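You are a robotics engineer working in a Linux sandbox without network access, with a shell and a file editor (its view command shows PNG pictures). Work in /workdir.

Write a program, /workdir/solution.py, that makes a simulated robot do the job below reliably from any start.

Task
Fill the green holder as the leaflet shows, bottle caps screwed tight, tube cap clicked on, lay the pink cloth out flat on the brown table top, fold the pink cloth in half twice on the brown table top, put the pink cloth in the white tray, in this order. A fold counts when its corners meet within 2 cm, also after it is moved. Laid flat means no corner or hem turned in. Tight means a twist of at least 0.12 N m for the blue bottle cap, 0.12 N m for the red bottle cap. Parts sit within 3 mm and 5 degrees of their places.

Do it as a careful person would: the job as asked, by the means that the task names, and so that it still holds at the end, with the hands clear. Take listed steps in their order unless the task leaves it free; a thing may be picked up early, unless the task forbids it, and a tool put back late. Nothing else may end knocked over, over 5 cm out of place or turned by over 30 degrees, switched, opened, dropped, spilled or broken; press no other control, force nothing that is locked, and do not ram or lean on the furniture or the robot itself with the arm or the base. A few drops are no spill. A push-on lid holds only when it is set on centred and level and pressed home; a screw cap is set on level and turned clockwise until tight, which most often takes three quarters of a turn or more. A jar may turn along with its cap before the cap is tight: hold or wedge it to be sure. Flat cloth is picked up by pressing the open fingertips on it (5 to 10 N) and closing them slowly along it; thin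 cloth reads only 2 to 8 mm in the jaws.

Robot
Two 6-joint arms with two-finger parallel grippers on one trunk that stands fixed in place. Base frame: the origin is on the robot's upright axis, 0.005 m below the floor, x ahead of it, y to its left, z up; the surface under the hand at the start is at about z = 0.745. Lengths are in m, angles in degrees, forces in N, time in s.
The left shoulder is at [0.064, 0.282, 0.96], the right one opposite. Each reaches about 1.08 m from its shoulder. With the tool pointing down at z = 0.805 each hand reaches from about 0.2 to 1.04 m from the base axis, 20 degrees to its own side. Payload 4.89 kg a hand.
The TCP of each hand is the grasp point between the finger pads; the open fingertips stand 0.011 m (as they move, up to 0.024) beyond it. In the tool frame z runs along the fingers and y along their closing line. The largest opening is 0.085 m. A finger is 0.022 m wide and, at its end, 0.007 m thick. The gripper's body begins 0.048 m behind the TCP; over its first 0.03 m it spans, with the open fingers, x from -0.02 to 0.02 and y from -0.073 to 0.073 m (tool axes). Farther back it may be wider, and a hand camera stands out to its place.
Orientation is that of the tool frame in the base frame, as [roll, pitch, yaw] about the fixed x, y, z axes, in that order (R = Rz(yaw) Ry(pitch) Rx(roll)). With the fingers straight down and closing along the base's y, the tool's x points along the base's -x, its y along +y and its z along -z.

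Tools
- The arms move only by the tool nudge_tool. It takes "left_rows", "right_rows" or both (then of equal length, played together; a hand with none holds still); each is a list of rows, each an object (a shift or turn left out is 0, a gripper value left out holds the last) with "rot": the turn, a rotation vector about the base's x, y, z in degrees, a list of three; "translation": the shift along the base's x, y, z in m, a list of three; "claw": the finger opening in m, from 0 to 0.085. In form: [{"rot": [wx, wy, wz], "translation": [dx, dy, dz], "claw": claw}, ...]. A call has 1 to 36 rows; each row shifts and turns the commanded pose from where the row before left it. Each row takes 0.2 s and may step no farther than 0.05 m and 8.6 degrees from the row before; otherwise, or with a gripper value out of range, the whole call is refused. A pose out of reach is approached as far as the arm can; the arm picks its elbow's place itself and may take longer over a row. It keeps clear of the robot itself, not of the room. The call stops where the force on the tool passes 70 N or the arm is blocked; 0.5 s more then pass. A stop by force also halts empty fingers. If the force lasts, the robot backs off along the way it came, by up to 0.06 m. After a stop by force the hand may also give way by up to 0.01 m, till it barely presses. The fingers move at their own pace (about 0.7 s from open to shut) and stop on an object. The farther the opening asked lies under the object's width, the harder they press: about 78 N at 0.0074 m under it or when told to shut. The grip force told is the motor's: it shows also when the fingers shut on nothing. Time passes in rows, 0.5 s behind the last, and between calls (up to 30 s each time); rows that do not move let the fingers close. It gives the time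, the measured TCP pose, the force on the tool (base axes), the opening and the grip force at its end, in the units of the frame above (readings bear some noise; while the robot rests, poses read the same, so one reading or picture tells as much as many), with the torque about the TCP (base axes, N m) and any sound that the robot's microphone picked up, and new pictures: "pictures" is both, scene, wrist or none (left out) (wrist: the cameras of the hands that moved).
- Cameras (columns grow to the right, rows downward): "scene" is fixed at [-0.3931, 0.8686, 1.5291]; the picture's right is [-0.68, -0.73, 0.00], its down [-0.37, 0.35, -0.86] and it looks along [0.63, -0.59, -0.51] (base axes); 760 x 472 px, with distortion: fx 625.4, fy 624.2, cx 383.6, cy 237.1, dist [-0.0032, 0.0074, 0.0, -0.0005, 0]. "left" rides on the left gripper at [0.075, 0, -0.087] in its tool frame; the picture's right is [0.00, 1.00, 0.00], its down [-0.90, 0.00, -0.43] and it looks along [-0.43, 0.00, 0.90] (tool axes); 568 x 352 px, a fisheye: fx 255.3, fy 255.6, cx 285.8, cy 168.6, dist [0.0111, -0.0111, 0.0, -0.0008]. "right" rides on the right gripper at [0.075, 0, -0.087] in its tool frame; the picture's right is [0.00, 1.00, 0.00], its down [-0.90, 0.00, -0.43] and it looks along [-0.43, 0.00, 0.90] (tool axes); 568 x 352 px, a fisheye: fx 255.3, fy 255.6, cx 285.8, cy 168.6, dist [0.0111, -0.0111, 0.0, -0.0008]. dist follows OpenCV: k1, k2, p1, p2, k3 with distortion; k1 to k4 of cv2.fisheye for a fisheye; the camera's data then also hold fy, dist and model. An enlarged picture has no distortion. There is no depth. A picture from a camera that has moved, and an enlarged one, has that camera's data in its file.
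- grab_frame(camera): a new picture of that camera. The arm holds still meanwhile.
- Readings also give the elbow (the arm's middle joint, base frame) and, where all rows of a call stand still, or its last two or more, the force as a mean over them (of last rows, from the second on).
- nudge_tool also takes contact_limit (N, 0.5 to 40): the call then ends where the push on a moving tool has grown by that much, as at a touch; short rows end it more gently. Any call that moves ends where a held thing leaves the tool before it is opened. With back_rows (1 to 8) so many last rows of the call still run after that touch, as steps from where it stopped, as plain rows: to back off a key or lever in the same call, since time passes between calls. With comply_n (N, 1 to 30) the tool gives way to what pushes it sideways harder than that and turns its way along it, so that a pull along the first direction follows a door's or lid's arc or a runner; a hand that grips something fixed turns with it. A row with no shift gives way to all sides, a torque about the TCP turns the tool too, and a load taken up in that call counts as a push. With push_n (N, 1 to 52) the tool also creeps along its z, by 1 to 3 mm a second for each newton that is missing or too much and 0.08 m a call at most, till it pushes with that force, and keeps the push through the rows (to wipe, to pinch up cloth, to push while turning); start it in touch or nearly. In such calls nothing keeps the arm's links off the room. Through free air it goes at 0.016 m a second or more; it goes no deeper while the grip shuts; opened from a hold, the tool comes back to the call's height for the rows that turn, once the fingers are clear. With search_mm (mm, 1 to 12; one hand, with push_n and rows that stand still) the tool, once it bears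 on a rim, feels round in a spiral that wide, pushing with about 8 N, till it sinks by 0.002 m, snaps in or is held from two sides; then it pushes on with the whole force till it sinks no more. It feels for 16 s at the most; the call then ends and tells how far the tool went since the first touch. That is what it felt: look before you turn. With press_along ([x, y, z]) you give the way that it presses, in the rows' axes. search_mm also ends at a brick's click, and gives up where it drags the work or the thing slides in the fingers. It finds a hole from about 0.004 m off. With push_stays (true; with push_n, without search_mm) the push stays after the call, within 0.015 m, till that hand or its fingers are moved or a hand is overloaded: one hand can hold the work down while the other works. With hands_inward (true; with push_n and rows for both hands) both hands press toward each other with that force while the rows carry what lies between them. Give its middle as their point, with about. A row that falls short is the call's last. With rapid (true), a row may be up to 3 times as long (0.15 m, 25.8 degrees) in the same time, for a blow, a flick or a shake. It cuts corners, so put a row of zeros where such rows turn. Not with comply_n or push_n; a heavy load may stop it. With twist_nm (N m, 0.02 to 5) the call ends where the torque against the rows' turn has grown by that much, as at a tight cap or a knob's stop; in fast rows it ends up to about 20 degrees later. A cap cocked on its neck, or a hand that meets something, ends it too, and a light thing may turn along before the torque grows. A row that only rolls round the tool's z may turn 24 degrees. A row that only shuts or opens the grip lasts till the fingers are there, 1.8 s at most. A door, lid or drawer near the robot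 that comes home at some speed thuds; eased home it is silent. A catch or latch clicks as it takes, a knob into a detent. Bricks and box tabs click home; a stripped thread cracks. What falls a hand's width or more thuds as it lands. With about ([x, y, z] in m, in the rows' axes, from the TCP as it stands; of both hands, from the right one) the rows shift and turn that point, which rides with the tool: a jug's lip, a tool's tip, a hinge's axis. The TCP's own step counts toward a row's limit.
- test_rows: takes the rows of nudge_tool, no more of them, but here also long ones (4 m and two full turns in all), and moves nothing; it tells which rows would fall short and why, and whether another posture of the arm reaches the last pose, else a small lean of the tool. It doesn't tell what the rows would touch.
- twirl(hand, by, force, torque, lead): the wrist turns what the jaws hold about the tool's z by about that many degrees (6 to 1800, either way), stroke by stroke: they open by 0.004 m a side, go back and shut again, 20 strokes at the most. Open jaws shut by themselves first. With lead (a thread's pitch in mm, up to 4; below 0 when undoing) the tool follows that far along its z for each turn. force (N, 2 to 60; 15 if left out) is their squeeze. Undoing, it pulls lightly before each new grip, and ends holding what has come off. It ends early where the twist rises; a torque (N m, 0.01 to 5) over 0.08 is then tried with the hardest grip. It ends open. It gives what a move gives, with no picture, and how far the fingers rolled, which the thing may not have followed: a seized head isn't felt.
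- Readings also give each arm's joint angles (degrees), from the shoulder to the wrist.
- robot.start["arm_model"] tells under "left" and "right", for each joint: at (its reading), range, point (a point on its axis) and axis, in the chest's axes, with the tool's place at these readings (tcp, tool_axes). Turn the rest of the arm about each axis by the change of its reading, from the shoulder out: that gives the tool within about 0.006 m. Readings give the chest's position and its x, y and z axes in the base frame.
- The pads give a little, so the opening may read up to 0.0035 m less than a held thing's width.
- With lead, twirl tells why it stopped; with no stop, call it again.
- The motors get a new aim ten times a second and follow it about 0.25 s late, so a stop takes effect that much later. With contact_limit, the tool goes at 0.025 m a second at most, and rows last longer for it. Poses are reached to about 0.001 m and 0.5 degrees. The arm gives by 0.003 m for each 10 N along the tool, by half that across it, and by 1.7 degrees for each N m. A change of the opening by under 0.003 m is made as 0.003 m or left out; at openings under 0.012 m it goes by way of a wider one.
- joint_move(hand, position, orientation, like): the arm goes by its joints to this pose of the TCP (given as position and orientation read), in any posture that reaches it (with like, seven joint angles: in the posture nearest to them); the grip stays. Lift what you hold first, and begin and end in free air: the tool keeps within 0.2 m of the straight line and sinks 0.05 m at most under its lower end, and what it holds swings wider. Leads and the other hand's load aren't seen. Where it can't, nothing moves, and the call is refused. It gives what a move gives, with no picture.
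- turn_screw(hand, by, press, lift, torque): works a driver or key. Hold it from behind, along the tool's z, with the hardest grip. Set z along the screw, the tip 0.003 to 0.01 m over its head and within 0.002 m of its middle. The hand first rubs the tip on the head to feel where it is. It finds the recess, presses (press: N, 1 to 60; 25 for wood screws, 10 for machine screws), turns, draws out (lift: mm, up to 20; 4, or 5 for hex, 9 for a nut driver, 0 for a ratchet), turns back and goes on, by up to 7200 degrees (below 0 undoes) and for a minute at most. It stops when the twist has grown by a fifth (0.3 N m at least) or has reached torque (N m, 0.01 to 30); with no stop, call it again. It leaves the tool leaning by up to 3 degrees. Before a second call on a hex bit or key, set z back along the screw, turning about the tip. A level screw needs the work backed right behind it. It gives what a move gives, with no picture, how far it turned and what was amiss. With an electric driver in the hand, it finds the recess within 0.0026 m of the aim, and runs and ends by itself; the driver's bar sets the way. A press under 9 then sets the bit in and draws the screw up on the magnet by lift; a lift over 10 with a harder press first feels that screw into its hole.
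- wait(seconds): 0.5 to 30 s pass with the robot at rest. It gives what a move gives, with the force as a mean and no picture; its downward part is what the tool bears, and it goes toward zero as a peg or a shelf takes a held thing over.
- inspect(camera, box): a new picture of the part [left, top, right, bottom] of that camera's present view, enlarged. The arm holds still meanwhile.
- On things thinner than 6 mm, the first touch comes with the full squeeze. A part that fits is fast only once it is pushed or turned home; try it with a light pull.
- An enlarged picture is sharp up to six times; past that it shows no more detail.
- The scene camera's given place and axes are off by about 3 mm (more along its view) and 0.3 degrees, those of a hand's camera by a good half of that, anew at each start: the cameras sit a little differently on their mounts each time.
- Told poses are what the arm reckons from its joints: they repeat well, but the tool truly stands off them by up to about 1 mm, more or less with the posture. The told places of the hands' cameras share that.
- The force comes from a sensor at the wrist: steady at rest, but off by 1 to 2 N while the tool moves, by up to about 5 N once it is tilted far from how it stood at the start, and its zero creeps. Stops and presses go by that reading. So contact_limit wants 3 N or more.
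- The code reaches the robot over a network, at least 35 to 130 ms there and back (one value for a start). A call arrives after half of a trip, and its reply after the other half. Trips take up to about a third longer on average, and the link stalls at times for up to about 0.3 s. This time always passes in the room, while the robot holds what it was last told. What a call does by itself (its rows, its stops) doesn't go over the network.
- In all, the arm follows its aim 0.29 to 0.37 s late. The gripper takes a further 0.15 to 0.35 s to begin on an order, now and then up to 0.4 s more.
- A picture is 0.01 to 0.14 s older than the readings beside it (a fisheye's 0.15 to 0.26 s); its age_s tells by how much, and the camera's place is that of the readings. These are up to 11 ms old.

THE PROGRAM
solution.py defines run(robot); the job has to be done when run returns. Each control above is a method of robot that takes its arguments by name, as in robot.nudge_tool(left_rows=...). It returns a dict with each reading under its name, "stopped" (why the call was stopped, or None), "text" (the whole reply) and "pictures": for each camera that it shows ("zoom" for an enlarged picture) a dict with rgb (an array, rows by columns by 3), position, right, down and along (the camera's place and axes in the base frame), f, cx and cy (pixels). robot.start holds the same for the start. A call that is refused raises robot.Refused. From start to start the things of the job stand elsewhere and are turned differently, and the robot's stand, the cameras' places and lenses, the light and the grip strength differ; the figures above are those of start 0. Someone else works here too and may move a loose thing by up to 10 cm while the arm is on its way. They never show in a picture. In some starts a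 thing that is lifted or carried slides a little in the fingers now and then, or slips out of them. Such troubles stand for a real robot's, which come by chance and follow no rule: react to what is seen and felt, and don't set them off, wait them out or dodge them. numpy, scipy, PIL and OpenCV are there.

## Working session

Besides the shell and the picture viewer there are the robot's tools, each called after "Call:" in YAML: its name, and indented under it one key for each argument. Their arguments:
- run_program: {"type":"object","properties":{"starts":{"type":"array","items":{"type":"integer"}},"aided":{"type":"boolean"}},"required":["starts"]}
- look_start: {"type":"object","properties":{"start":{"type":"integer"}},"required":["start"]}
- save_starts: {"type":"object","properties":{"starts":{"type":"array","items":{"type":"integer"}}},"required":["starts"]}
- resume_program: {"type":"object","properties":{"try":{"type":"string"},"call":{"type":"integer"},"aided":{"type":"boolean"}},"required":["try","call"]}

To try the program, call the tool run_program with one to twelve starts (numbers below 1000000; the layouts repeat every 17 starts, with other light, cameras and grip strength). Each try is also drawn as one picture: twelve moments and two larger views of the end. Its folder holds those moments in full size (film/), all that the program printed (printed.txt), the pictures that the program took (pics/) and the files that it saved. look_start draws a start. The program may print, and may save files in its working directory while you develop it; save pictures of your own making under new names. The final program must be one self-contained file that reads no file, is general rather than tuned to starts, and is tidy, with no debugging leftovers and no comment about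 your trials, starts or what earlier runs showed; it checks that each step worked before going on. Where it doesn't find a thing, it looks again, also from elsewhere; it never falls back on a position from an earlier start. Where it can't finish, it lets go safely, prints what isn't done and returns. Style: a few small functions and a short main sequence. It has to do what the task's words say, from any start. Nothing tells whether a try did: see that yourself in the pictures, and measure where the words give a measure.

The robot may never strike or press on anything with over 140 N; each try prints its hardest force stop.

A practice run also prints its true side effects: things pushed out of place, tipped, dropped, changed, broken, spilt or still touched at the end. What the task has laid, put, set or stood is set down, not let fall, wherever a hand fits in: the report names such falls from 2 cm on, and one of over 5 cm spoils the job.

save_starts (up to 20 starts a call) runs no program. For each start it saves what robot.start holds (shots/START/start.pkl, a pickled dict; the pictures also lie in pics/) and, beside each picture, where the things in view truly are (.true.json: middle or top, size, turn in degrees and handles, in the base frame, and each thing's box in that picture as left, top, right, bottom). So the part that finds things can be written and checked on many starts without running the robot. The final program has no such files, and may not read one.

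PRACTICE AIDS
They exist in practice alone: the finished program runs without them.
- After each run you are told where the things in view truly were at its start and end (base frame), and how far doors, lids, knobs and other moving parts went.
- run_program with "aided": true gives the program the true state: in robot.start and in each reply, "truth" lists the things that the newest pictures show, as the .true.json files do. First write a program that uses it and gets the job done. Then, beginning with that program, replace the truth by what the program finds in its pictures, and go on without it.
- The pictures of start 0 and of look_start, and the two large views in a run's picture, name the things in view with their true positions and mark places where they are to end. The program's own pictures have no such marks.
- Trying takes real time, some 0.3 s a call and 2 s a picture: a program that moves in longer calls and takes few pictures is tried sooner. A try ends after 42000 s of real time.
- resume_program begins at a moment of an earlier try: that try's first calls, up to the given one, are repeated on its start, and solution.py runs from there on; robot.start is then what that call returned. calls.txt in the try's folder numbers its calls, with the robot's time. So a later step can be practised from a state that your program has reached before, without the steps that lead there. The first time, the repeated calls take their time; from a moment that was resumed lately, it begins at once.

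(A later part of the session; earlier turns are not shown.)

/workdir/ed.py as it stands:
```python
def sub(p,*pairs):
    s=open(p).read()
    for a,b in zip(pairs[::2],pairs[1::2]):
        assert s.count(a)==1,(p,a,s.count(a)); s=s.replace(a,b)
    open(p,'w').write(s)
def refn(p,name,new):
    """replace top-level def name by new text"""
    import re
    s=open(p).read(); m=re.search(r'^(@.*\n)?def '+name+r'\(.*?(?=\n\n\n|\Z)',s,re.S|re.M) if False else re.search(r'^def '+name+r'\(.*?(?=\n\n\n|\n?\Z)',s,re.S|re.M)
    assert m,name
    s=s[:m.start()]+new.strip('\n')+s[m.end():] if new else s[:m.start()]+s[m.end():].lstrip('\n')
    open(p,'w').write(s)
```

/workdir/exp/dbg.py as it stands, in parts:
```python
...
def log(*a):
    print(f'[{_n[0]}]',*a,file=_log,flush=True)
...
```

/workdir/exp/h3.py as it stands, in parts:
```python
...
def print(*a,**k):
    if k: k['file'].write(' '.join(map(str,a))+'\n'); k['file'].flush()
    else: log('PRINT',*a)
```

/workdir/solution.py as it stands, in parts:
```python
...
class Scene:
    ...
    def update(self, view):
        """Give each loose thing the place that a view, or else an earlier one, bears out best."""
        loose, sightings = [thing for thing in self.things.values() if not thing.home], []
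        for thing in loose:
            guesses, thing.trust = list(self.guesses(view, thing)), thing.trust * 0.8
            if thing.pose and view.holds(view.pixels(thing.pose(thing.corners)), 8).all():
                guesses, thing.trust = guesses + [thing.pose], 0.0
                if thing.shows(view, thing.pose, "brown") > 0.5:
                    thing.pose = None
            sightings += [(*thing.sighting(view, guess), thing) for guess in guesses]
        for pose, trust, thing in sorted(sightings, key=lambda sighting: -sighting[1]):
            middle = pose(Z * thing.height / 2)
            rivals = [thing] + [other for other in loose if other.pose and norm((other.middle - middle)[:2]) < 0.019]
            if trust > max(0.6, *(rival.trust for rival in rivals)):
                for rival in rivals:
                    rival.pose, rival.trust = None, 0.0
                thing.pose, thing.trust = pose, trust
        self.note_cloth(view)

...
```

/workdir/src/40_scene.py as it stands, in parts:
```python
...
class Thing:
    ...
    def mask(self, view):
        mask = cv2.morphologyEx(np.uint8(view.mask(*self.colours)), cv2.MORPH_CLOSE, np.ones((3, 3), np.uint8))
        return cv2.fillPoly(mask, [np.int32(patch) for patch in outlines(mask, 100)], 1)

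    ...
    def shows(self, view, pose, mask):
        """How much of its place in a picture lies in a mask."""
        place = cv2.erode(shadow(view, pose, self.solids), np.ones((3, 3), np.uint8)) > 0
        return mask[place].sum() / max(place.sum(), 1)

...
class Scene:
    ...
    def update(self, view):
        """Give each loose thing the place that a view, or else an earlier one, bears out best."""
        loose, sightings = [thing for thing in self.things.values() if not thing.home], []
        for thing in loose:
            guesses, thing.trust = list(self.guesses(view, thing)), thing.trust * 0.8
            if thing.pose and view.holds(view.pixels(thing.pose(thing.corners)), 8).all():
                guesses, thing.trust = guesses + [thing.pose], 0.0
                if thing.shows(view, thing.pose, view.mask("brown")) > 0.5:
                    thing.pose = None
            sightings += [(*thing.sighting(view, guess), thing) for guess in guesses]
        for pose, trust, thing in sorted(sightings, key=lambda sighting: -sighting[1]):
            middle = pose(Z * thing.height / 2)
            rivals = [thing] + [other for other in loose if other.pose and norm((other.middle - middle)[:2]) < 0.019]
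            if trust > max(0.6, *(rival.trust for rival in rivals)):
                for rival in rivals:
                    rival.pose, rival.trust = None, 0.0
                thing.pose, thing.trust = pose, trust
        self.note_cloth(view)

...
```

```bash
cd /workdir && cat src/80_fold.py src/90_run.py; for f in exp/dbg.py exp/k0.py exp/c0.py exp/h1.py exp/h3.py exp/zz.py; do echo "#### $f"; cat $f; done
```

```text
# ---------------------------------------------------------------- folding the cloth and putting it away

HALF = SIDE / 2
OVERHANG = 0.027
SCOOP_LEAN = 48
# Where the first crease is laid: facing the tray, with its near end over the table's edge.
CREASE = Pose([FRONT - OVERHANG + HALF, -0.035, 0], turn(Z, 90))
# Ways of the fingertips, as (x, z, lean of the wrists toward -x): from the crease, and from the strip's near end.
LAYING = ((0.17, 0.15, 12), (0.14, 0.12, 16), (0.03, 0.025, 32), (0, 0.012, 32))
TAKING = ((-0.025, 0.003), (0.012, 0.003), (0.012, 0.019))
FOLDING = ((0.05, 0.065, 35), (0.1, 0.11, 20), (0.15, 0.115, 5), (0.21, 0.08, -10), (0.255, 0.045, -25), (0.274, 0.027, -25))
# The way of the fingertips into the tray, as (y, z) from its middle.
OVER_RIM = ((0.13, 0.042), (0.06, 0.042), (0.01, 0.038), (-0.025, 0.03))
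FOUR_LAYERS = 0.0029


def tip_at(point, R):
    return Pose(point - R[:, 2] * fingertip(0), R)


def side_by_side(frames, half):
    """Ways for both hands, to either side of frames, with the jaws across x; close together they lean apart."""
    tools = {side: hand_down(Y, 90 * side, -9) if half < 0.08 else hand_down(Y, 90) for side in (1, -1)}
    return {hand: [frame @ tip_at(Y * side * half, tools[side].R) for frame in frames] for hand, side in zip(HANDS, tools)}


def leaning(frame, x, z, lean):
    return frame @ Pose([x, 0, z], turn(Y, -lean))


def neat(scene, outline, longest, least):
    """The outline, if no layer sticks out of the rectangle that a fold should leave, and it fills that rectangle."""
    if np.any(outline.box(scene.table)[1] > longest) or outline.open < least:
        raise Trouble("the corners of the folded cloth do not meet")
    return outline


def first_fold(rig, scene, outline):
    """Lift the cloth by its middle line till both halves hang together, and lay them down."""
    left, right = (tips.mean(axis=0) for tips in outline.tips(scene.table).values())
    line, end = Pose((left + right) / 2, turn(Z, heading(left - right) - 90)), scene.table @ CREASE
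    half = norm(left - right) / 2 - 0.024
    laying = [within_both(rig, end, *place, half) for place in LAYING]
    turning = [line.shifted(Z * 0.16).toward(laying[0], share) for share in (0, 0.25, 0.5, 0.75)]
    ways = side_by_side([line] + turning + laying, half)
    pinch(rig, scene, gets_through(rig, scene, ways) and ways)
    draw(rig, ways, slice(1, 6), step=0.02, degrees=6, rest=2)
    draw(rig, ways, slice(6, None), step=0.02)
    rig.grip(HANDS, 0.016)
    rig.follow({hand: [rig.pose(hand).shifted(end.R @ (-0.038, 0, up)) for up in (0.003, 0.08)] for hand in HANDS}, step=0.015)
    park(rig, scene, *HANDS)
    return neat(scene, see_cloth(rig, scene), (0.309, 0.157), 0.465)


def within_both(rig, frame, x, z, lean, half):
    """The frame for hands side by side, with the wrists drawn back as far as their reach asks."""
    for each in range(lean, 50, 3):
        leant = leaning(frame, x, z, each)
        if all(rig.arm[hand].reaches(pose) for hand, (pose,) in side_by_side([leant], half).items()):
            break
    return leant


def second_fold(rig, scene, outline):
    """Take both layers by the end that hangs over the table's edge, and lay that end on the far one."""
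    near, far = np.mean(list(outline.tips(scene.table).values()), axis=0)
    strip, half = Pose(near, turn(Z, heading(far - near))), HALF / 2 - 0.02
    edge = FRONT - scene.table.inv()(near)[0]
    folding = [within_both(rig, strip, *place, half) for place in FOLDING]
    options = (side_by_side([leaning(strip, edge + x, z, lean) for x, z in TAKING] + folding, half) for lean in (45, 40, 35, 30))
    ways = next((ways for ways in options if gets_through(rig, scene, ways)), None)
    touch_down(rig, scene, ways, 0.05)
    rig.move_both({hand: way[1:3] for hand, way in ways.items()}, step=0.005, contact_limit=8)
    closing = [{"claw": claw, "translation": (-0.002 * strip.R[:, 0]).tolist()} for claw in np.linspace(0.042, 0, 6).tolist()]
    rig.rows({hand: closing + [{}] * 4 for hand in HANDS})
    draw(rig, ways, slice(3, None), step=0.014, degrees=5, claw=0)
    rig.grip(HANDS, 0.05)
    rig.follow({hand: [rig.pose(hand).shifted(Z * 0.06)] for hand in HANDS}, step=0.015)
    park(rig, scene, *HANDS)
    neat(scene, see_cloth(rig, scene), (0.161, 0.165), 0.235)


def find_tray(rig, scene):
    for x, height in ((-0.15, 0.38), (-0.1, 0.5), (-0.22, 0.5)):
        view = look_down(rig, scene, "right", scene.table([x, TRAY_Y, 0]), height, height * 0.8)
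        for patch in outlines(view.mask("white"), 2000):
            frame, sides = Outline(view.on_plane(patch, scene.z + TRAY_RIM)).box(scene.table)
            if np.all(abs(sides - TRAY) < 0.025):
                return frame
    raise Trouble("the white tray was not found")


def scooping(rig, frame, y, z):
    """The right hand with its shut fingertips at a place in a frame, laid back toward the right as far as it can be."""
    for lean in range(SCOOP_LEAN, -30, -3):
        pose = frame @ Pose([0, y, z], turn(X, lean)) @ tip_at(0 * Z, DOWN)
        if rig.arm["right"].reaches(pose):
            return pose
    raise Trouble("the hand cannot get at the white tray")


def slip_out(rig):
    rig.grip(["right"], 0.03)
    rig.shift("right", -rig.pose("right").R[:, 2] * 0.02 + Z * 0.05, step=0.01)


def scoop(rig, scene):
    """Slide one finger under the stack's right side and shut the jaws on all four layers; gives the pose to lift it to."""
    for depth in (0.05, 0.058, 0.066, 0.066):
        frame, sides = neat(scene, see_cloth(rig, scene, "right"), (0.163, 0.167), 0.22).box(scene.table)
        y = -sides[1] / 2 - 0.002
        rig.move("right", scooping(rig, frame, y, 0.12), scooping(rig, frame, y, 0.033), claw=PINCH)
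        rig.shift("right", -Z * 0.02, step=0.003, contact_limit=3)
        rig.follow({"right": [rig.pose("right").shifted(frame.R @ (0, by, 0.0005)) for by in (0, depth)]}, step=0.006)
        rig.rows({"right": [{"claw": PINCH * share} for share in (2 / 3, 1 / 3, 0)] + [{}] * 3})
        if rig.width("right") > FOUR_LAYERS:
            return scooping(rig, frame, y + depth - 0.02, 0.04)
        slip_out(rig)
    raise Trouble("the folded cloth was not caught whole")


def put_away(rig, scene):
    """Draw the folded cloth over the tray's rim and let it down inside."""
    park(rig, scene, "left")
    scene.tray = find_tray(rig, scene)
    way = [scoop(rig, scene)] + [scooping(rig, scene.tray, y, z) for y, z in OVER_RIM]
    draw(rig, {"right": way}, slice(None), step=0.014, degrees=4)
    slip_out(rig)
    outline = neat(scene, see_cloth(rig, scene, "right", y=TRAY_Y), (0.165, 0.17), 0.225)
    if abs(scene.tray.inv()(outline.points)[:, :2]).max() > TRAY / 2 + 0.003:
        raise Trouble("the cloth is not inside the tray")


def fold_away(rig, scene):
    """Spread, fold and put away the cloth; what goes wrong on the way is begun again from the flat cloth."""
    scene.cloth = scene.cloth[:0]
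    for _ in range(6):
        outline = spread_cloth(rig, scene)
        try:
            second_fold(rig, scene, first_fold(rig, scene, outline))
            return put_away(rig, scene)
        except Trouble as trouble:
            print("Trying again:", trouble)
            put_down(rig, scene)
    raise Trouble("the pink cloth does not lie folded in the tray")


# ---------------------------------------------------------------- the job

def run(robot):
    rig, scene = Rig(robot), None
    undone = ["fill the holder", "spread, fold and put away the cloth"]
    try:
        scene = find_scene(rig)
        for step in (fill_holder, fold_away):
            step(rig, scene)
            undone.pop(0)
    except (Trouble, robot.Refused) as trouble:
        print(f"Stopped, because {trouble}. Not done: {'; '.join(undone)}.")
    if scene:
        put_down(rig, scene)
#### exp/dbg.py

# ---------------------------------------------------------------- dev helpers
import pickle, time, sys
np.set_printoptions(precision=4,suppress=True,linewidth=200)
_log=open('log.txt','w'); _t0=time.time(); _n=[0]
def log(*a):
    print(f'[{_n[0]}]',*a,file=_log,flush=True)
_call=Rig.call
def _logged(self,control,**kw):
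    r=_call(self,control,**kw); _n[0]+=1
    extra=[l for l in r['text'].split('\n') if not l.startswith(('left_','right_','chest','time','left joints','right joints','truth')) and 'has an f, cx' not in l]
    if control not in('inspect','grab_frame'):
        hs=[h for h in HANDS if h+'_rows' in kw or kw.get('hand')==h] or HANDS
        o={k:v for k,v in kw.items() if not k.endswith('_rows')}
        log('   ',f"t={r['time']} w={time.time()-_t0:.0f}",control[:5],o or '',*[f"{h[0]}:{r[h+'_position']} {r[h+'_orientation']} F{r[h+'_wrist_force']} T{r[h+'_wrist_torque']} w{r[h+'_gripper_width']} g{r[h+'_grip_force']}" for h in hs],[e[:150] for e in extra] or '')
    return r
Rig.call=_logged
def truth(rig,name):
    for t in rig.reading.get('truth',[]):
        if t['name']==name: return t
def cloth_truth(rig,T=None,tag=''):
    t=truth(rig,'pink cloth')
    if t: log('CLOTH',tag,(np.round(T.inv()(t['own_corners']),3).tolist() if T else t['own_corners']),t['lies_open'],t['top_z'])
    return t
def true_table(rig):
    for cam in ('right','left','scene',None):
        t=truth(rig,'white tray')
        if t: break
        rig.call('grab_frame',camera=cam)
    R=turn(Z,t['yaw']+90)
    return Pose(np.r_[t['centre'][:2],t['foot_top_z'][0]]+R@[0.15,0.33,0],R)
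MOUNT0=Pose([0.075,0,-0.087],np.c_[[0,1,0],unit([-0.9026,0,-0.4305]),unit([-0.4305,0,0.9026])])
def looking(cam_pos,along,right):
    a=unit(along); r=np.array(right,float); r=unit(r-a*(r@a))
    return Pose(cam_pos,np.c_[r,np.cross(a,r),a])@MOUNT0.inv()
def zoom(rig,h,box=(150,40,420,250),name=None):
    z=rig.call('inspect',camera=h,box=list(box))['pictures']['zoom']
    if name: cv2.imwrite(name+'.png',z['rgb'][...,::-1])
    return z
_views=[]
_vinit=View.__init__
def _vsave(self,rig,hand,pic):
    browns=dict(rig.browns)
    _vinit(self,rig,hand,pic)
    d=dict(hand=hand,pic={k:(np.array(v) if k=='rgb' else v) for k,v in pic.items()},reading={k:v for k,v in rig.reading.items() if k not in('pictures','arm_model')},call=_n[0]+0,browns=browns,mount={h:(m.p,m.R) for h,m in rig.mount.items()})
    self.id=len(_views); _views.append(0)
    d['pic']['rgb']=cv2.imencode('.png',d['pic']['rgb'])[1]
    pickle.dump(d,open(f'view{self.id:03d}.pkl','wb'))
View.__init__=_vsave

_cm=Rig.can_move
def _cm2(self,stops):
    tr_=self.robot.test_rows; seen=[]
    class P:
        Refused=self.robot.Refused
        def test_rows(_,**k):
            r=tr_(**k); _n[0]+=1; seen.append(r['text']); return r
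    real,self.robot=self.robot,P()
    try: ok=_cm(self,stops)
    finally: self.robot=real
    if not ok: log('NOGO',seen[0][:200].replace('\n',' ') if seen else 'hand gap')
    return ok
Rig.can_move=_cm2
#### exp/k0.py
NAMES={'cleaner bottle':'cleaner dropper bottle','anti-static bottle':'anti-static dropper bottle','block':'teal polishing block','blower':'orange dust blower','tube':'purple swab tube','brush':'yellow dusting brush','blue cap':'blue bottle cap','red cap':'red bottle cap','tube cap':'white tube cap'}
def ps(p): return f"{np.round(p.p*1000,1).tolist()} z{np.round(p.R[:,2],3).tolist()} yaw{heading(p.R[:,0]):.1f}" if p else None
_tfit=Thing.fit
def _tf(self,view,pose,freedom,*a,**kw):
    r=_tfit(self,view,pose,freedom,*a,**kw)
    if freedom!=ANY_PLACE: log('  FIT',self.name,'v',view.id,f'{r[1]:.2f}','d',np.round((r[0].p-pose.p)*1000,1),np.round(rotvec(r[0].R@pose.R.T),1))
    return r
Thing.fit=_tf
_fh=fit_holder
def fit_holder(view,pose,*a,**kw):
    r=_fh(view,pose,*a,**kw); log('  FIT holder v',view.id,f'{r[1]:.2f}','d',np.round((r[0].p-pose.p)*1000,1)); return r
_plan=plan
def plan(rig,scene,thing,ways,goals):
    t=time.process_time(); r=_plan(rig,scene,thing,ways,goals)
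    if r:
        g,goal=r; a,b=thing.pose@g.tool,goal@g.tool
        log('PLAN',thing.name,ps(thing.pose),f'w{g.width:.3f} o{g.opening:.3f}','take',ps(a),f'{room_for(rig,scene,thing,a,g.opening):.4f}','put',ps(b),f'{room_for(rig,scene,thing,b,g.width+.008):.4f}',f'{time.process_time()-t:.1f}s')
    return r
def tr(rig,thing,tag=''):
    t=truth(rig,NAMES[thing.name])
    log('TRUE',tag,thing.name,t and (t['centre'],t['yaw'],t['tilt'],t['foot_top_z']),'mine',thing.pose and (thing.pose(Z*thing.height/2),ps(thing.pose)))
_lu=line_up
def line_up(rig,scene,thing,goal):
    r=_lu(rig,scene,thing,goal); rig.call('grab_frame',camera='left'); t=truth(rig,NAMES[thing.name])
    if t: log('INHAND',thing.name,'true-mine',np.round((t['centre']-thing.pose(Z*thing.height/2))*1000,1),'tilt',t['tilt'],'yaw',t['yaw'],'w',rig.width('left'))
    return r

_tt=feel
def feel(*a):
    r=_tt(*a); log('TOP',round(r*1000,1)); return r
_lh=lower_home
def lower_home(rig,thing,goal,slack):
    try: _lh(rig,thing,goal,slack)
    finally: log('SEAT',thing.name,np.round((thing.pose.p-goal.p)*1000,1),'F',rig.force('left'))
_cal=calibrate
def calibrate(rig,h):
    r=_cal(rig,h); log('CAL',h,r,rig.mount[h].p); return r
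_pr=print
def print(*a,**k):
    if not k: log('PRINT',*a)
    _pr(*a,**k)
_up=Scene.update
def _upd(self,view):
    _up(self,view); log('  SCENE v',view.id,' '.join(f"{n[:6]}:{th.trust:.2f}{'' if th.upright else 'L'}" for n,th in self.things.items() if th.pose and not th.home))
Scene.update=_upd

#### exp/c0.py

_S=[None]
def fake_scene(rig):
    T=true_table(rig); sc=Scene(T@TABLE_FROM_HOLDER.inv()); _S[0]=sc
    pickle.dump((T.p,T.R),open('T.pkl','wb')); log('TABLE',repr(T.p),heading(T.R[:,0])); return sc
def given_scene(p,yaw):
    _S[0]=Scene(Pose(p,turn(Z,yaw))@TABLE_FROM_HOLDER.inv()); return _S[0]
_ci=cloth_in
def cloth_in(v,z):
    o=_ci(v,z); T=_S[0].table
    im=np.ascontiguousarray(v.rgb[...,::-1]).astype(np.uint8)
    if o:
      for c in o.corners:
        u=v.pixels(c.p).round().astype(int); cv2.circle(im,tuple(map(int,u)),5,(0,0,255),1); cv2.putText(im,f'{c.flaw:.1f}',(int(u[0])+5,int(u[1])),0,0.6,(0,255,255),2)
      log('OUTLINE v',v.id,'area',round(o.open,3),'edges',[round(float(norm(a.p-b.p)),3) for a,b in o.whole_edges()],[(T.inv()(c.p)[:2].round(3).tolist(),round(c.angle),round(float(c.blunt)*1000,1),[len(r) for r in c.runs]) for c in o.corners[:5]])
    cv2.imwrite(f'c{v.id:03d}.jpg',im)
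    return o
_sc=see_cloth
def see_cloth(rig,scene,*a,**k):
    _S[0]=scene; o=_sc(rig,scene,*a,**k); cloth_truth(rig,scene.table); return o
def _wrapf(name):
    f=globals()[name]
    def g(*a,**k):
        log('>>',name); return f(*a,**k)
    globals()[name]=g
for _nm in ('lay_by_edge','shake_out','lay_out'): _wrapf(_nm)
_pinch=pinch
def pinch(rig,scene,ways,*a,**k):
    try: _pinch(rig,scene,ways,*a,**k)
    finally: log('PINCH',[(h,rig.width(h),rig.reading[h+'_grip_force'],round(float(norm(rig.force(h))),1),round(rig.arm[h].roll(p[0])),round(np.degrees(np.arccos(min(1,-p[0].R[2,2]))))) for h,p in (ways or {}).items()])
_draw=draw
SNAP=[False]
def draw(rig,ways,part,**k):
    if SNAP[0]: k['pictures']='scene'
    try: return _draw(rig,ways,part,**k)
    finally:
        if 'contact_limit' in k: log('TAUT',round(float(norm(rig.pose('left')(Z*.0245)-rig.pose('right')(Z*.0245))),3),round(float(norm(rig.force('left'))),1))
        if max(norm(rig.force(h)) for h in ways)>8: log('FORCE',[rig.force(h) for h in ways])
#### exp/h1.py
def _after(name,fn):
    f=globals()[name]
    def g(*a,**k):
        log('>>',name)
        try: return f(*a,**k)
        finally: fn(*a)
    globals()[name]=g
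_fs=find_scene
def find_scene(rig):
    s=_fs(rig); log('TABLE',s.table.p.round(5).tolist(),round(heading(s.table.R[:,0]),2),'mount',rig.mount['left'].p.round(5).tolist()); _S[0]=s; return s
def _kitend(rig,scene):
    rig.call('grab_frame',camera='scene')
    for th in scene.things.values(): tr(rig,th,'end')
    log('KIT DONE',rig.reading['time'])
_after('fill_holder',_kitend)
_after('spread_cloth',lambda rig,s: log('FLAT',rig.reading['time']))
_after('stretch',lambda *a:0)
_neat=neat
def neat(scene,o,longest,least):
    log('STEP',{.465:'first_fold',.235:'second_fold',.22:'prescoop'}.get(least,'tray'),0,o.box(scene.table)[1],round(o.open,3)); return _neat(scene,o,longest,least)
_so=slip_out
def slip_out(rig): log('SCOOPW',rig.width('right'),rig.reading['right_grip_force']); _so(rig)
for _nm in ('uncover','drag_free','seek','plan_aside'): _wrapf(_nm)
_sa=seek_askew
def seek_askew(rig,scene,thing,spot):
    r=_sa(rig,scene,thing,spot); log('ASKEW',thing.name,'v',len(_views)-2,spot,ps(r[0]),round(r[1],2)); tr(rig,thing); return r
#### exp/h3.py
# practice only: let each thing go once on its way, to exercise the recovery
_carry=carry; _dropped=set(); _rng=[None]
def carry(rig,scene,thing,goal):
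    if thing.name in _dropped or _rng[0].random()<.25: return _carry(rig,scene,thing,goal)
    _dropped.add(thing.name); f=rig.follow; u=_rng[0].uniform(.3,1.05)
    rig.follow=lambda paths,**k: f({h:p[:max(2,int(len(p)*u))] for h,p in paths.items()},**k)
    try: _carry(rig,scene,thing,goal)
    finally: del rig.follow
    rig.grip([HAND],rig.width(HAND)+.012); rig.call('wait',seconds=1); rig.call('grab_frame',camera='left')
    t=truth(rig,NAMES[thing.name]); log('DROP',thing.name,round(u,2),scene.table.inv()(thing.middle).round(3),'->',t and (scene.table.inv()(t['centre']).round(3),t['tilt']))
    raise Trouble('practice drop')
def run(robot):
    global LEAFLET_ORDER
    rig=Rig(robot); _rng[0]=np.random.default_rng(int(abs(robot.start['left_position'][0])*1e4)); scene=find_scene(rig)
    try: fill_holder(rig,scene)
    except Trouble as t: print('FAILED',t)
_pr=lambda *a,**k: None
def print(*a,**k):
    if k: k['file'].write(' '.join(map(str,a))+'\n'); k['file'].flush()
    else: log('PRINT',*a)
#### exp/zz.py
_run=run
def run(robot):
    try: _run(robot)
    except Exception:
        import traceback; log('CRASH',traceback.format_exc())
```

```bash
cd /workdir && python3 - <<'E'
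from ed import *
sub('src/40_scene.py','thing.shows(view, thing.pose, "brown") > 0.5','thing.shows(view, thing.pose, view.mask("brown")) > 0.5')
E
cat t3.py; python3 t3.py; cat ks.sh lg.sh b.sh cs.py
```

```text
from dev import *
sc=Scene(Pose([0.80214, -0.01933, 0.74096],turn(Z,-3.73))@TABLE_FROM_HOLDER.inv())
for i in (4,5,6,8,13,18,23,26):
    v=load(f'runs/059_start32/view{i:03d}.pkl',mount=True); sc.update(v)
    print(i,[(n[:3],round(float(t.trust),2),bool(t.upright),bool(t.hollow(v))) for n,t in sc.things.items() if n in CAPS and t.pose])
4 [('blu', 0.98, True, False), ('tub', 1.0, True, False)]
5 [('blu', 0.78, True, False), ('red', 1.0, True, False), ('tub', 0.98, True, False)]
6 [('blu', 0.63, True, False), ('red', 1.0, True, False), ('tub', 0.79, True, False)]
8 [('blu', 0.99, True, False), ('red', 0.9, False, False), ('tub', 0.63, True, False)]
13 [('blu', 0.99, True, False), ('red', 1.0, True, True), ('tub', 0.5, True, False)]
18 [('blu', 0.9, False, False), ('red', 1.0, True, True), ('tub', 0.4, True, True)]
23 [('blu', 1.0, True, True), ('red', 1.0, True, True), ('tub', 0.32, True, True)]
26 [('blu', 0.8, True, False), ('red', 1.0, True, True), ('tub', 1.0, True, False)]
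#!/bin/bash
# ks.sh RUNPREFIX : kit summary per start
for d in runs/$1*; do echo "== $d $(grep -c 'search_mm' $d/log.txt) searches; $(grep -o 't=[0-9.]*' $d/log.txt | tail -1)"
grep -E "PRINT|CRASH|Error" $d/log.txt | cut -c1-150
grep 'search_mm' $d/log.txt | sed -E 's/^(\[[0-9]+\]).*first touch: (\[[^]]*\]).*/   search \1 \2/' | cut -c1-90
grep INHAND $d/log.txt | python3 -c "
import sys,re
for l in sys.stdin:
    v=[float(x) for x in re.search(r'true-mine \[(.*?)\]',l).group(1).split()]; t=int(re.search(r'tilt (\d+)',l).group(1))
    if max(map(abs,v))>1.7 or t>1: print('  ',l.strip()[:90])"
echo "   tops" $(grep TOP $d/log.txt | awk '{print $NF}') " tilts" $(grep 'TRUE end' $d/log.txt | sed -E 's/.*\], [-0-9.]+, ([0-9]+), \[.*mine.*/\1/' | cut -c1-12)
done
#!/bin/bash
# lg.sh run [pattern] : log lines without plain calls
grep -vE '^\[[0-9]+\]     t=' runs/$1/log.txt | cut -c1-${2:-260}
#!/bin/bash
cd /workdir; cat src/*.py exp/dbg.py "$@" exp/zz.py > solution.py; python3 -m py_compile solution.py; date
import re,glob,sys,numpy as np
# cs.py RUNGLOB : cloth summary
for f in sorted(glob.glob('runs/'+sys.argv[1]+'/log.txt')):
    out=[];last=None
    for l in open(f):
        n=l.split(']')[0][1:]
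        m=re.search(r'CLOTH .*?(\[\[.*\]\]) ([\d.]+)',l)
        if m: last=np.array(eval(m[1]))
        if 'TABLE' in l: out.append(l.split('TABLE')[1].strip()[:38])
        if 'KIT DONE' in l: out.append(f'KIT@{n}')
        m=re.search(r'OUTLINE v (\d+) area ([\d.]+) edges (\[.*?\])',l)
        if m: out.append(f'{float(m[2]):.2f}e{len(eval(m[3]))}')
        if '>> lay_by' in l: out.append('EDGE')
        if '>> shake' in l: out.append('SHAKE')
        if '>> stretch' in l: out.append('STR')
        if 'PRINT' in l and any('KIT' in o for o in out): out.append('!'+l.strip()[-14:])
        if 'SCOOPW' in l: out.append('w'+l.split()[2])
        if 'CRASH' in l: out.append('CRASH')
        if ' FLAT' in l:
            d=np.linalg.norm; out.append(f'FLAT@{n}(skew {1000*(d(last[0]-last[2])-d(last[1]-last[3])):.0f})')
        if ' STEP' in l:
            c=(last-last.mean(0))*1000; D=np.linalg.norm(c[:,None]-c,axis=2); box=re.search(r'\[([\d. ]+)\] ([\d.]+)$',l)
            if 'first' in l:
                o=np.argsort(-c[:,1]); prs=[sorted(p,key=lambda i:c[i,2]) for p in (o[:2],o[2:])]
                t=' '.join(str((c[b]-c[a]).round().astype(int).tolist()) for a,b in prs); order=[prs[0][1],prs[0][0],prs[1][0],prs[1][1]]
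            else: t=f'max {D.max():.0f} '+str((c[order] if 'order' in dir() else c).round().astype(int).tolist()).replace(' ','')
            out.append(f'\n     {l.split()[2]}@{n} {t} box {box[1]} {box[2]}')
    print(f[5:-8],*out)
```

```bash
cd /workdir && ./b.sh exp/k0.py exp/c0.py exp/h1.py exp/h3.py
```

```text
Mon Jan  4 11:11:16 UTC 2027
```

Call:
run_program:
  starts: [16,3]
  aided: true

```text
start 16: the program ran to its end; ended at 974 s after 556 calls; force stops 0; side effects: none; picture: runs/060_start16/film.png
truly, at the start (base frame, m): cleaner dropper bottle middle [0.761, 0.275, 0.79], turned -137.0 degrees; anti-static dropper bottle middle [0.808, 0.044, 0.79], turned -107.0 degrees; yellow dusting brush middle [0.712, 0.451, 0.756], turned 66.0 degrees; purple swab tube middle [0.656, 0.341, 0.785], turned 130.0 degrees; orange dust blower middle [0.789, 0.5, 0.795], turned -82.0 degrees; teal polishing block middle [0.72, 0.061, 0.775], turned -55.0 degrees; blue bottle cap middle [0.621, 0.415, 0.761], turned 4.0 degrees; red bottle cap middle [0.658, 0.096, 0.761], turned -96.0 degrees; white tube cap middle [0.721, 0.144, 0.757], turned 35.0 degrees; pink cloth middle [0.875, -0.044, 0.767], its own corners [[0.882, 0.018, 0.75], [0.942, -0.072, 0.751], [0.945, -0.146, 0.75], [0.815, -0.04, 0.75]], 29% lying open; brown table top top [0.915, -0.018, 0.75], turned -88.0 degrees; tray top [0.778, -0.353, 0.753], turned -88.0 degrees; white tray middle [0.778, -0.353, 0.759], turned -88.0 degrees
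truly, at the end (base frame, m): cleaner dropper bottle middle [0.84, 0.393, 0.794], turned -88.0 degrees; anti-static dropper bottle middle [0.842, 0.346, 0.794], turned 93.0 degrees; yellow dusting brush middle [0.712, 0.451, 0.756], turned 66.0 degrees; purple swab tube middle [0.656, 0.341, 0.785], turned 130.0 degrees; orange dust blower middle [0.789, 0.5, 0.795], turned -82.0 degrees; teal polishing block middle [0.72, 0.061, 0.775], turned -55.0 degrees; blue bottle cap middle [0.84, 0.393, 0.827], turned -104.0 degrees; red bottle cap middle [0.646, 0.191, 0.761], turned 160.0 degrees; white tube cap middle [0.721, 0.144, 0.757], turned 35.0 degrees; pink cloth middle [0.875, -0.044, 0.767], its own corners [[0.882, 0.018, 0.75], [0.942, -0.072, 0.751], [0.945, -0.146, 0.75], [0.815, -0.04, 0.75]], 29% lying open; brown table top top [0.915, -0.018, 0.75], turned -88.0 degrees; tray top [0.778, -0.353, 0.753], turned -88.0 degrees; white tray middle [0.778, -0.353, 0.759], turned -88.0 degrees

start 3: the program ran to its end; ended at 789 s after 371 calls; force stops 0; side effects: wk blower is still touched; picture: runs/060_start3/film.png
truly, at the start (base frame, m): cleaner dropper bottle middle [0.531, 0.426, 0.776], turned -77.0 degrees; anti-static dropper bottle middle [0.576, 0.209, 0.776], turned 166.0 degrees; yellow dusting brush middle [0.51, 0.246, 0.743], turned 108.0 degrees; purple swab tube middle [0.587, 0.093, 0.772], turned 38.0 degrees; orange dust blower middle [0.507, -0.009, 0.782], turned -54.0 degrees; teal polishing block middle [0.456, 0.164, 0.762], turned -180.0 degrees; blue bottle cap middle [0.621, -0.009, 0.747], turned -100.0 degrees; red bottle cap middle [0.574, 0.507, 0.747], turned -122.0 degrees; white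 tube cap middle [0.539, 0.08, 0.744], turned 7.0 degrees; pink cloth middle [0.717, -0.079, 0.753], its own corners [[0.717, -0.016, 0.737], [0.78, -0.111, 0.746], [0.793, -0.164, 0.737], [0.651, -0.083, 0.737]], 26% lying open; brown table top top [0.783, -0.023, 0.736], turned -85.0 degrees; tray top [0.66, -0.364, 0.74], turned -85.0 degrees; wiping kit leaflet middle [0.906, 0.167, 0.868], turned -84.0 degrees; white tray middle [0.66, -0.364, 0.746], turned -85.0 degrees
truly, at the end (base frame, m): cleaner dropper bottle middle [0.69, 0.384, 0.78], turned -87.0 degrees; anti-static dropper bottle middle [0.694, 0.338, 0.78], turned -87.0 degrees; yellow dusting brush middle [0.697, 0.305, 0.797], turned -55.0 degrees; purple swab tube middle [0.699, 0.275, 0.776], turned 123.0 degrees; orange dust blower middle [0.702, 0.232, 0.785], turned -84.0 degrees; teal polishing block middle [0.706, 0.185, 0.766], turned -85.0 degrees; blue bottle cap middle [0.69, 0.384, 0.814], turned 12.0 degrees; red bottle cap middle [0.694, 0.338, 0.814], turned 39.0 degrees; white tube cap middle [0.699, 0.275, 0.81], turned -133.0 degrees; pink cloth middle [0.717, -0.079, 0.753], its own corners [[0.717, -0.016, 0.737], [0.78, -0.111, 0.746], [0.793, -0.164, 0.737], [0.651, -0.083, 0.737]], 26% lying open; brown table top top [0.783, -0.023, 0.736], turned -85.0 degrees; tray top [0.66, -0.364, 0.74], turned -85.0 degrees; wiping kit leaflet middle [0.906, 0.167, 0.868], turned -84.0 degrees; white tray middle [0.66, -0.364, 0.746], turned -85.0 degrees
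```

```bash
cd /workdir && for r in 060_start16 060_start3; do echo == $r; ./lg.sh $r 170 | grep -E "DROP|PRINT|>>|ASKEW|CRASH|Error|PLAN" | sed -E 's/ take .*//' ; done
```

```text
== 060_start16
[11] >> fill_holder
[17] PLAN cleaner bottle [761.7, 275.1, 748.7] z[0.0, 0.0, 1.0] yaw42.9 w0.024 o0.042
[26] DROP cleaner bottle 0.52 [-0.1    0.356  0.08 ] -> (array([-0.118,  0.277,  0.012]), 90)
[26] PRINT Trying again: practice drop
[31] >> plan_aside
[31] PLAN cleaner bottle [770.5, 291.6, 760.6] z[0.391, -0.921, 0.0] yaw23.0 w0.038 o0.048
[42] PLAN cleaner bottle [724.9, 232.3, 760.6] z[-0.002, 1.0, 0.0] yaw-179.9 w0.038 o0.056
[60] PLAN anti-static bottle [808.1, 43.6, 748.7] z[0.0, 0.0, 1.0] yaw73.5 w0.022 o0.040
[78] PLAN blue cap [620.9, 415.2, 748.7] z[0.0, 0.0, 1.0] yaw0.5 w0.023 o0.041
[92] PLAN red cap [658.4, 95.9, 748.7] z[0.0, 0.0, 1.0] yaw24.3 w0.023 o0.041
[101] DROP red cap 0.73 [-0.107  0.307  0.111] -> (array([-0.144,  0.322,  0.012]), 180)
[101] PRINT Trying again: practice drop
[132] >> seek
[136] ASKEW red cap v 36 [0.7604 0.3003 0.7687] [758.9, 297.7, 752.4] z[0.009, 0.018, 1.0] yaw113.8 0.97
[136] >> plan_aside
[136] PLAN red cap [758.9, 297.7, 752.4] z[0.009, 0.018, 1.0] yaw113.8 w0.023 o0.041
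[171] >> seek
[175] ASKEW red cap v 52 [0.6483 0.1938 0.7687] [647.1, 191.8, 752.3] z[0.007, 0.007, 1.0] yaw12.2 0.97
[175] >> plan_aside
[175] PLAN red cap [647.1, 191.8, 752.3] z[0.007, 0.007, 1.0] yaw12.2 w0.023 o0.041
[214] >> seek
[218] ASKEW red cap v 70 [0.7443 0.2974 0.7687] [742.6, 294.6, 752.2] z[0.003, 0.022, 1.0] yaw115.3 0.97
[218] >> plan_aside
[218] PLAN red cap [742.6, 294.6, 752.2] z[0.003, 0.022, 1.0] yaw115.3 w0.023 o0.041
[253] >> seek
[257] ASKEW red cap v 86 [0.6482 0.1937 0.7687] [646.8, 191.4, 751.9] z[-0.002, 0.006, 1.0] yaw-31.8 0.98
[257] >> plan_aside
[257] PLAN red cap [646.8, 191.4, 751.9] z[-0.002, 0.006, 1.0] yaw-31.8 w0.023 o0.041
[296] >> seek
[300] ASKEW red cap v 104 [0.7439 0.2968 0.7687] [742.4, 294.2, 751.9] z[0.005, 0.024, 1.0] yaw-30.9 0.97
[300] >> plan_aside
[300] PLAN red cap [742.4, 294.2, 751.9] z[0.005, 0.024, 1.0] yaw-30.9 w0.023 o0.041
[335] >> seek
[339] ASKEW red cap v 120 [0.6481 0.1937 0.7687] [646.5, 190.9, 753.3] z[0.001, 0.011, 1.0] yaw-31.1 0.98
[339] >> plan_aside
[339] PLAN red cap [646.5, 190.9, 753.3] z[0.001, 0.011, 1.0] yaw-31.1 w0.023 o0.041
[378] >> seek
[382] ASKEW red cap v 138 [0.745  0.2971 0.7687] [743.6, 294.8, 753.1] z[0.002, 0.022, 1.0] yaw115.8 0.97
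[382] >> plan_aside
[382] PLAN red cap [743.6, 294.8, 753.1] z[0.002, 0.022, 1.0] yaw115.8 w0.023 o0.041
[417] >> seek
[421] ASKEW red cap v 154 [0.6484 0.1934 0.7687] [646.9, 191.1, 752.8] z[0.004, 0.008, 1.0] yaw170.8 0.98
[421] >> plan_aside
[421] PLAN red cap [646.9, 191.1, 752.8] z[0.004, 0.008, 1.0] yaw170.8 w0.023 o0.041
[460] >> seek
[464] ASKEW red cap v 172 [0.7444 0.2974 0.7687] [742.8, 294.7, 752.9] z[0.003, 0.018, 1.0] yaw117.0 0.97
[464] >> plan_aside
[464] PLAN red cap [742.8, 294.7, 752.9] z[0.003, 0.018, 1.0] yaw117.0 w0.023 o0.041
[499] >> seek
[503] ASKEW red cap v 188 [0.6482 0.1938 0.7687] [646.7, 191.1, 752.0] z[0.011, 0.003, 1.0] yaw-32.2 0.98
[503] >> plan_aside
[503] PLAN red cap [646.7, 191.1, 752.0] z[0.011, 0.003, 1.0] yaw-32.2 w0.023 o0.041
[542] >> seek
[546] ASKEW red cap v 206 [0.7447 0.2964 0.7687] [742.8, 294.0, 752.6] z[-0.006, 0.009, 1.0] yaw119.4 0.98
[546] >> plan_aside
[546] PLAN red cap [742.8, 294.0, 752.6] z[-0.006, 0.009, 1.0] yaw119.4 w0.023 o0.041
[556] PRINT FAILED the red cap is not in its place
== 060_start3
[11] >> fill_holder
[17] PLAN cleaner bottle [530.6, 425.2, 734.9] z[0.0, 0.0, 1.0] yaw103.1 w0.024 o0.042
[35] PLAN anti-static bottle [575.8, 209.6, 734.9] z[0.0, 0.0, 1.0] yaw165.5 w0.022 o0.040
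[44] DROP anti-static bottle 0.71 [-0.097  0.331  0.08 ] -> (array([-0.137,  0.198,  0.016]), 90)
[44] PRINT Trying again: practice drop
[49] PLAN anti-static bottle [666.8, 152.1, 749.8] z[-0.953, 0.301, 0.0] yaw162.5 w0.022 o0.040
[67] PLAN blue cap [620.3, -8.9, 734.9] z[0.0, 0.0, 1.0] yaw45.5 w0.023 o0.041
[76] DROP blue cap 0.92 [-0.064  0.394  0.111] -> (array([-0.001,  0.51 ,  0.012]), 90)
[76] PRINT Trying again: practice drop
[81] >> plan_aside
[81] PLAN blue cap [725.4, 494.1, 746.1] z[0.976, 0.219, 0.0] yaw102.6 w0.023 o0.041
[92] >> plan_aside
[92] PLAN blue cap [586.4, 390.5, 746.1] z[0.001, 1.0, 0.0] yaw179.9 w0.023 o0.041
[103] PLAN blue cap [584.6, 403.1, 734.9] z[0.0, 0.0, 1.0] yaw11.4 w0.023 o0.041
[117] PLAN red cap [573.2, 506.6, 734.9] z[0.0, 0.0, 1.0] yaw15.6 w0.023 o0.041
[126] DROP red cap 0.4 [-0.128  0.483  0.111] -> (array([-0.11 ,  0.473,  0.012]), 90)
[126] PRINT Trying again: practice drop
[131] >> plan_aside
[131] PLAN red cap [622.0, 444.5, 746.1] z[0.921, -0.391, 0.0] yaw67.0 w0.023 o0.041
[142] >> plan_aside
[142] PLAN red cap [605.1, 431.9, 746.1] z[-0.003, 1.0, 0.0] yaw-179.9 w0.023 o0.041
[153] PLAN red cap [601.8, 443.9, 734.9] z[0.0, 0.0, 1.0] yaw16.4 w0.023 o0.041
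[167] PLAN brush [491.0, 300.2, 742.3] z[0.315, -0.949, 0.0] yaw18.4 w0.016 o0.034
[173] PRINT Trying again: the hand was stopped on its way: stopped in row 8 (left hand): the held thing left the tool; the commanded pose is now the measured one
[178] PLAN brush [526.5, 323.6, 742.3] z[0.738, -0.675, 0.0] yaw47.6 w0.016 o0.034
[196] PLAN tube [586.6, 93.3, 734.9] z[0.0, 0.0, 1.0] yaw-1.8 w0.022 o0.040
[205] DROP tube 0.67 [-0.102  0.243  0.091] -> (array([-0.281,  0.176,  0.012]), 90)
[205] PRINT Trying again: practice drop
[214] >> plan_aside
[214] PLAN tube [496.1, 96.4, 745.8] z[-0.27, 0.963, 0.0] yaw-164.3 w0.022 o0.040
[225] PLAN tube [564.4, 145.1, 745.8] z[0.002, 1.0, 0.0] yaw179.9 w0.022 o0.040
[243] PLAN tube cap [537.8, 79.8, 734.9] z[0.0, 0.0, 1.0] yaw0.6 w0.023 o0.041
[252] DROP tube cap 0.88 [-0.076  0.285  0.108] -> (array([-0.076,  0.285,  0.035]), 0)
[252] PRINT Trying again: practice drop
[271] >> seek
[275] ASKEW tube cap v 60 [0.6569 0.3195 0.7549] None 0.0
[279] ASKEW tube cap v 62 [0.667  0.1939 0.7549] None 0.0
[283] ASKEW tube cap v 64 [0.678  0.2595 0.7549] [681.6, 255.8, 763.3] z[0.006, -0.071, 0.997] yaw-25.4 0.95
[283] >> plan_aside
[283] PLAN tube cap [681.6, 255.8, 763.3] z[0.006, -0.071, 0.997] yaw-25.4 w0.023 o0.041
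[294] PLAN tube cap [579.6, 240.6, 734.9] z[0.0, 0.0, 1.0] yaw-2.1 w0.023 o0.041
[308] PLAN block [454.9, 164.1, 734.9] z[0.0, 0.0, 1.0] yaw179.6 w0.028 o0.046
[317] DROP block 0.6 [-0.161  0.214  0.066] -> (array([-0.16 ,  0.213,  0.027]), 0)
[317] PRINT Trying again: practice drop
[322] PLAN block [604.1, 177.6, 734.9] z[0.0, 0.0, 1.0] yaw57.2 w0.028 o0.046
[340] PLAN blower [506.1, -8.2, 734.9] z[0.0, 0.0, 1.0] yaw-1.3 w0.037 o0.056
[349] DROP blower 0.36 [-0.21   0.105  0.115] -> (array([-0.209,  0.104,  0.047]), 0)
[349] PRINT Trying again: practice drop
[354] PLAN blower [564.9, 63.7, 734.9] z[0.0, 0.0, 1.0] yaw0.1 w0.037 o0.056
```

```bash
cd /workdir && ./lg.sh 060_start16 170 | sed -n '/DROP red/,/^\[175\]/p' | head -40; cat show.py dev.py; cat > t4.py <<'E'
from dev import *
import re
l=[x for x in open('runs/060_start16/log.txt') if 'TABLE' in x][0]; print(l)
E
python3 t4.py
```

```text
[101] DROP red cap 0.73 [-0.107  0.307  0.111] -> (array([-0.144,  0.322,  0.012]), 180)
[101] PRINT Trying again: practice drop
[104]   SCENE v 21 block:0.79 blower:0.13 tube:0.62 brush:0.53L red ca:0.95 tube c:0.77
[106]   SCENE v 22 block:0.63 blower:0.10 tube:0.50 brush:0.42L red ca:1.00 tube c:0.62
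[108]   SCENE v 23 block:0.51 blower:0.92 tube:0.99 brush:0.91L red ca:0.94 tube c:0.49
[110]   SCENE v 24 block:0.41 blower:0.74 tube:0.79 brush:0.73L red ca:1.00 tube c:0.39
[112]   SCENE v 25 block:0.99 blower:0.59 tube:0.63 brush:0.58L red ca:1.00 tube c:1.00
[114]   SCENE v 26 block:0.79 blower:0.47 tube:0.51 brush:0.47L red ca:1.00 tube c:0.80
[116]   SCENE v 27 block:0.98 blower:0.38 tube:0.40 brush:0.37L tube c:0.95
[118]   SCENE v 28 block:0.79 blower:0.96 tube:0.98 brush:0.85L red ca:0.96 tube c:0.99
[120]   SCENE v 29 block:0.63 blower:0.76 tube:0.79 brush:0.68L red ca:1.00 tube c:0.79
[122]   SCENE v 30 block:0.50 blower:0.95 tube:0.63 brush:0.87L tube c:0.63
[124]   SCENE v 31 block:0.40 blower:1.00 tube:0.50 brush:0.87L red ca:1.00 tube c:0.50
[126]   SCENE v 32 block:0.32 blower:0.80 tube:0.40 brush:0.69L red ca:1.00 tube c:0.40
[128]   SCENE v 33 block:0.87 blower:0.64 tube:0.32 brush:0.56L red ca:1.00 tube c:0.87
[130]   SCENE v 34 block:0.69 blower:0.51 tube:0.26 brush:0.44L red ca:1.00 tube c:0.70
[132]   SCENE v 35 block:0.99 blower:0.41 tube:0.21 brush:0.36L tube c:0.56
[132] >> seek
[136] ASKEW red cap v 36 [0.7604 0.3003 0.7687] [758.9, 297.7, 752.4] z[0.009, 0.018, 1.0] yaw113.8 0.97
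[136] TRUE  red cap ([0.759, 0.298, 0.761], 146.0, 180, [0.749, 0.772]) mine None
[136] >> plan_aside
[136] PLAN red cap [758.9, 297.7, 752.4] z[0.009, 0.018, 1.0] yaw113.8 w0.023 o0.041 take [759.1, 298.1, 786.1] z[0.0, 0.0, -1.0] yaw-171.2 0.0100 put [646.6, 191.0, 782.
[138]   FIT red cap v 38 1.00 d [-0.3  0.4  0. ] [ 0.  -0.   0.8]
[147]   SCENE v 39 block:0.87 blower:0.33 tube:0.17 brush:0.28L red ca:1.00 tube c:1.00
[149]   SCENE v 40 block:0.70 blower:0.94 tube:0.99 brush:0.91L red ca:0.98 tube c:0.80
[151]   SCENE v 41 block:0.87 blower:0.75 tube:0.79 brush:0.73L red ca:1.00 tube c:1.00
[153]   SCENE v 42 block:0.99 blower:0.60 tube:0.63 brush:0.58L red ca:1.00 tube c:1.00
[155]   SCENE v 43 block:0.87 blower:0.48 tube:0.51 brush:0.47L red ca:1.00 tube c:1.00
[157]   SCENE v 44 block:0.99 blower:0.38 tube:0.40 brush:0.37L red ca:0.98 tube c:0.95
[159]   SCENE v 45 block:0.87 blower:0.31 tube:0.32 brush:0.30L red ca:1.00 tube c:1.00
[161]   SCENE v 46 block:0.69 blower:0.97 tube:0.99 brush:0.82L red ca:1.00 tube c:0.96
[163]   SCENE v 47 block:0.87 blower:0.77 tube:0.79 brush:0.66L red ca:1.00 tube c:1.00
[165]   SCENE v 48 block:0.69 blower:0.94 tube:0.63 brush:0.87L tube c:0.80
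[167]   SCENE v 49 block:0.56 blower:1.00 tube:0.51 brush:0.87L tube c:0.64
[169]   SCENE v 50 block:0.87 blower:0.80 tube:0.41 brush:0.70L tube c:0.84
[171]   SCENE v 51 block:0.99 blower:0.64 tube:0.32 brush:0.56L tube c:0.67
[171] >> seek
[175] ASKEW red cap v 52 [0.6483 0.1938 0.7687] [647.1, 191.8, 752.3] z[0.007, 0.007, 1.0] yaw12.2 0.97
from dev import *
run=sys.argv[1]; ids=list(map(int,sys.argv[2].split(','))); cols=int(sys.argv[3]) if len(sys.argv)>3 else 4; w=int(sys.argv[4]) if len(sys.argv)>4 else 400
ims=[]
for k in ids:
    im=cv2.resize(bgr(load(f'runs/{run}/view{k:03d}.pkl')),(w,w),interpolation=cv2.INTER_AREA); cv2.putText(im,str(k),(5,20),0,.6,(0,255,255),2); ims.append(im)
montage(ims,cols,'m.png')
import glob,pickle,sys
for _f in sorted(glob.glob('/workdir/src/*.py')): exec(compile(open(_f).read(),_f,'exec'))
np.set_printoptions(precision=4,suppress=True,linewidth=200)
_start=pickle.load(open('/workdir/shots/0/start.pkl','rb'))
class FakeRobot: start=_start
def load(f,rig=None,mount=False):
    d=pickle.load(open(f,'rb')); rig=rig or Rig(FakeRobot); rig.reading.update(d['reading'])
    if mount: rig.mount.update({h:Pose(*m) for h,m in d['mount'].items()})
    rig.browns=dict(d.get('browns',{}))
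    d['pic']['rgb']=cv2.imdecode(d['pic']['rgb'],1)
    v=View(rig,d['hand'],d['pic']); v.truth={t['name']:t for t in d['reading'].get('truth',[])}; v.call=d['call']; v.rig=rig
    return v
def bgr(v): return np.ascontiguousarray(v.rgb[...,::-1]).astype(np.uint8)
PAL=np.array([[60,90,120],[255,255,255],[200,160,255],[0,255,255],[0,128,255],[0,0,255],[200,0,150],[255,0,0],[160,160,0],[0,200,0],[0,0,0]],np.uint8)
def montage(ims,cols,out,w=None):
    if w: ims=[cv2.resize(i,(w,w*i.shape[0]//i.shape[1]),interpolation=cv2.INTER_AREA) for i in ims]
    ims=ims+[np.zeros_like(ims[0])]*(-len(ims)%cols)
    cv2.imwrite(out,np.vstack([np.hstack(ims[i:i+cols]) for i in range(0,len(ims),cols)]))
[11] TABLE [0.91562, -0.01795, 0.74866] 2.35 mount [-0.00121, 0.0005, 0.00071]
```

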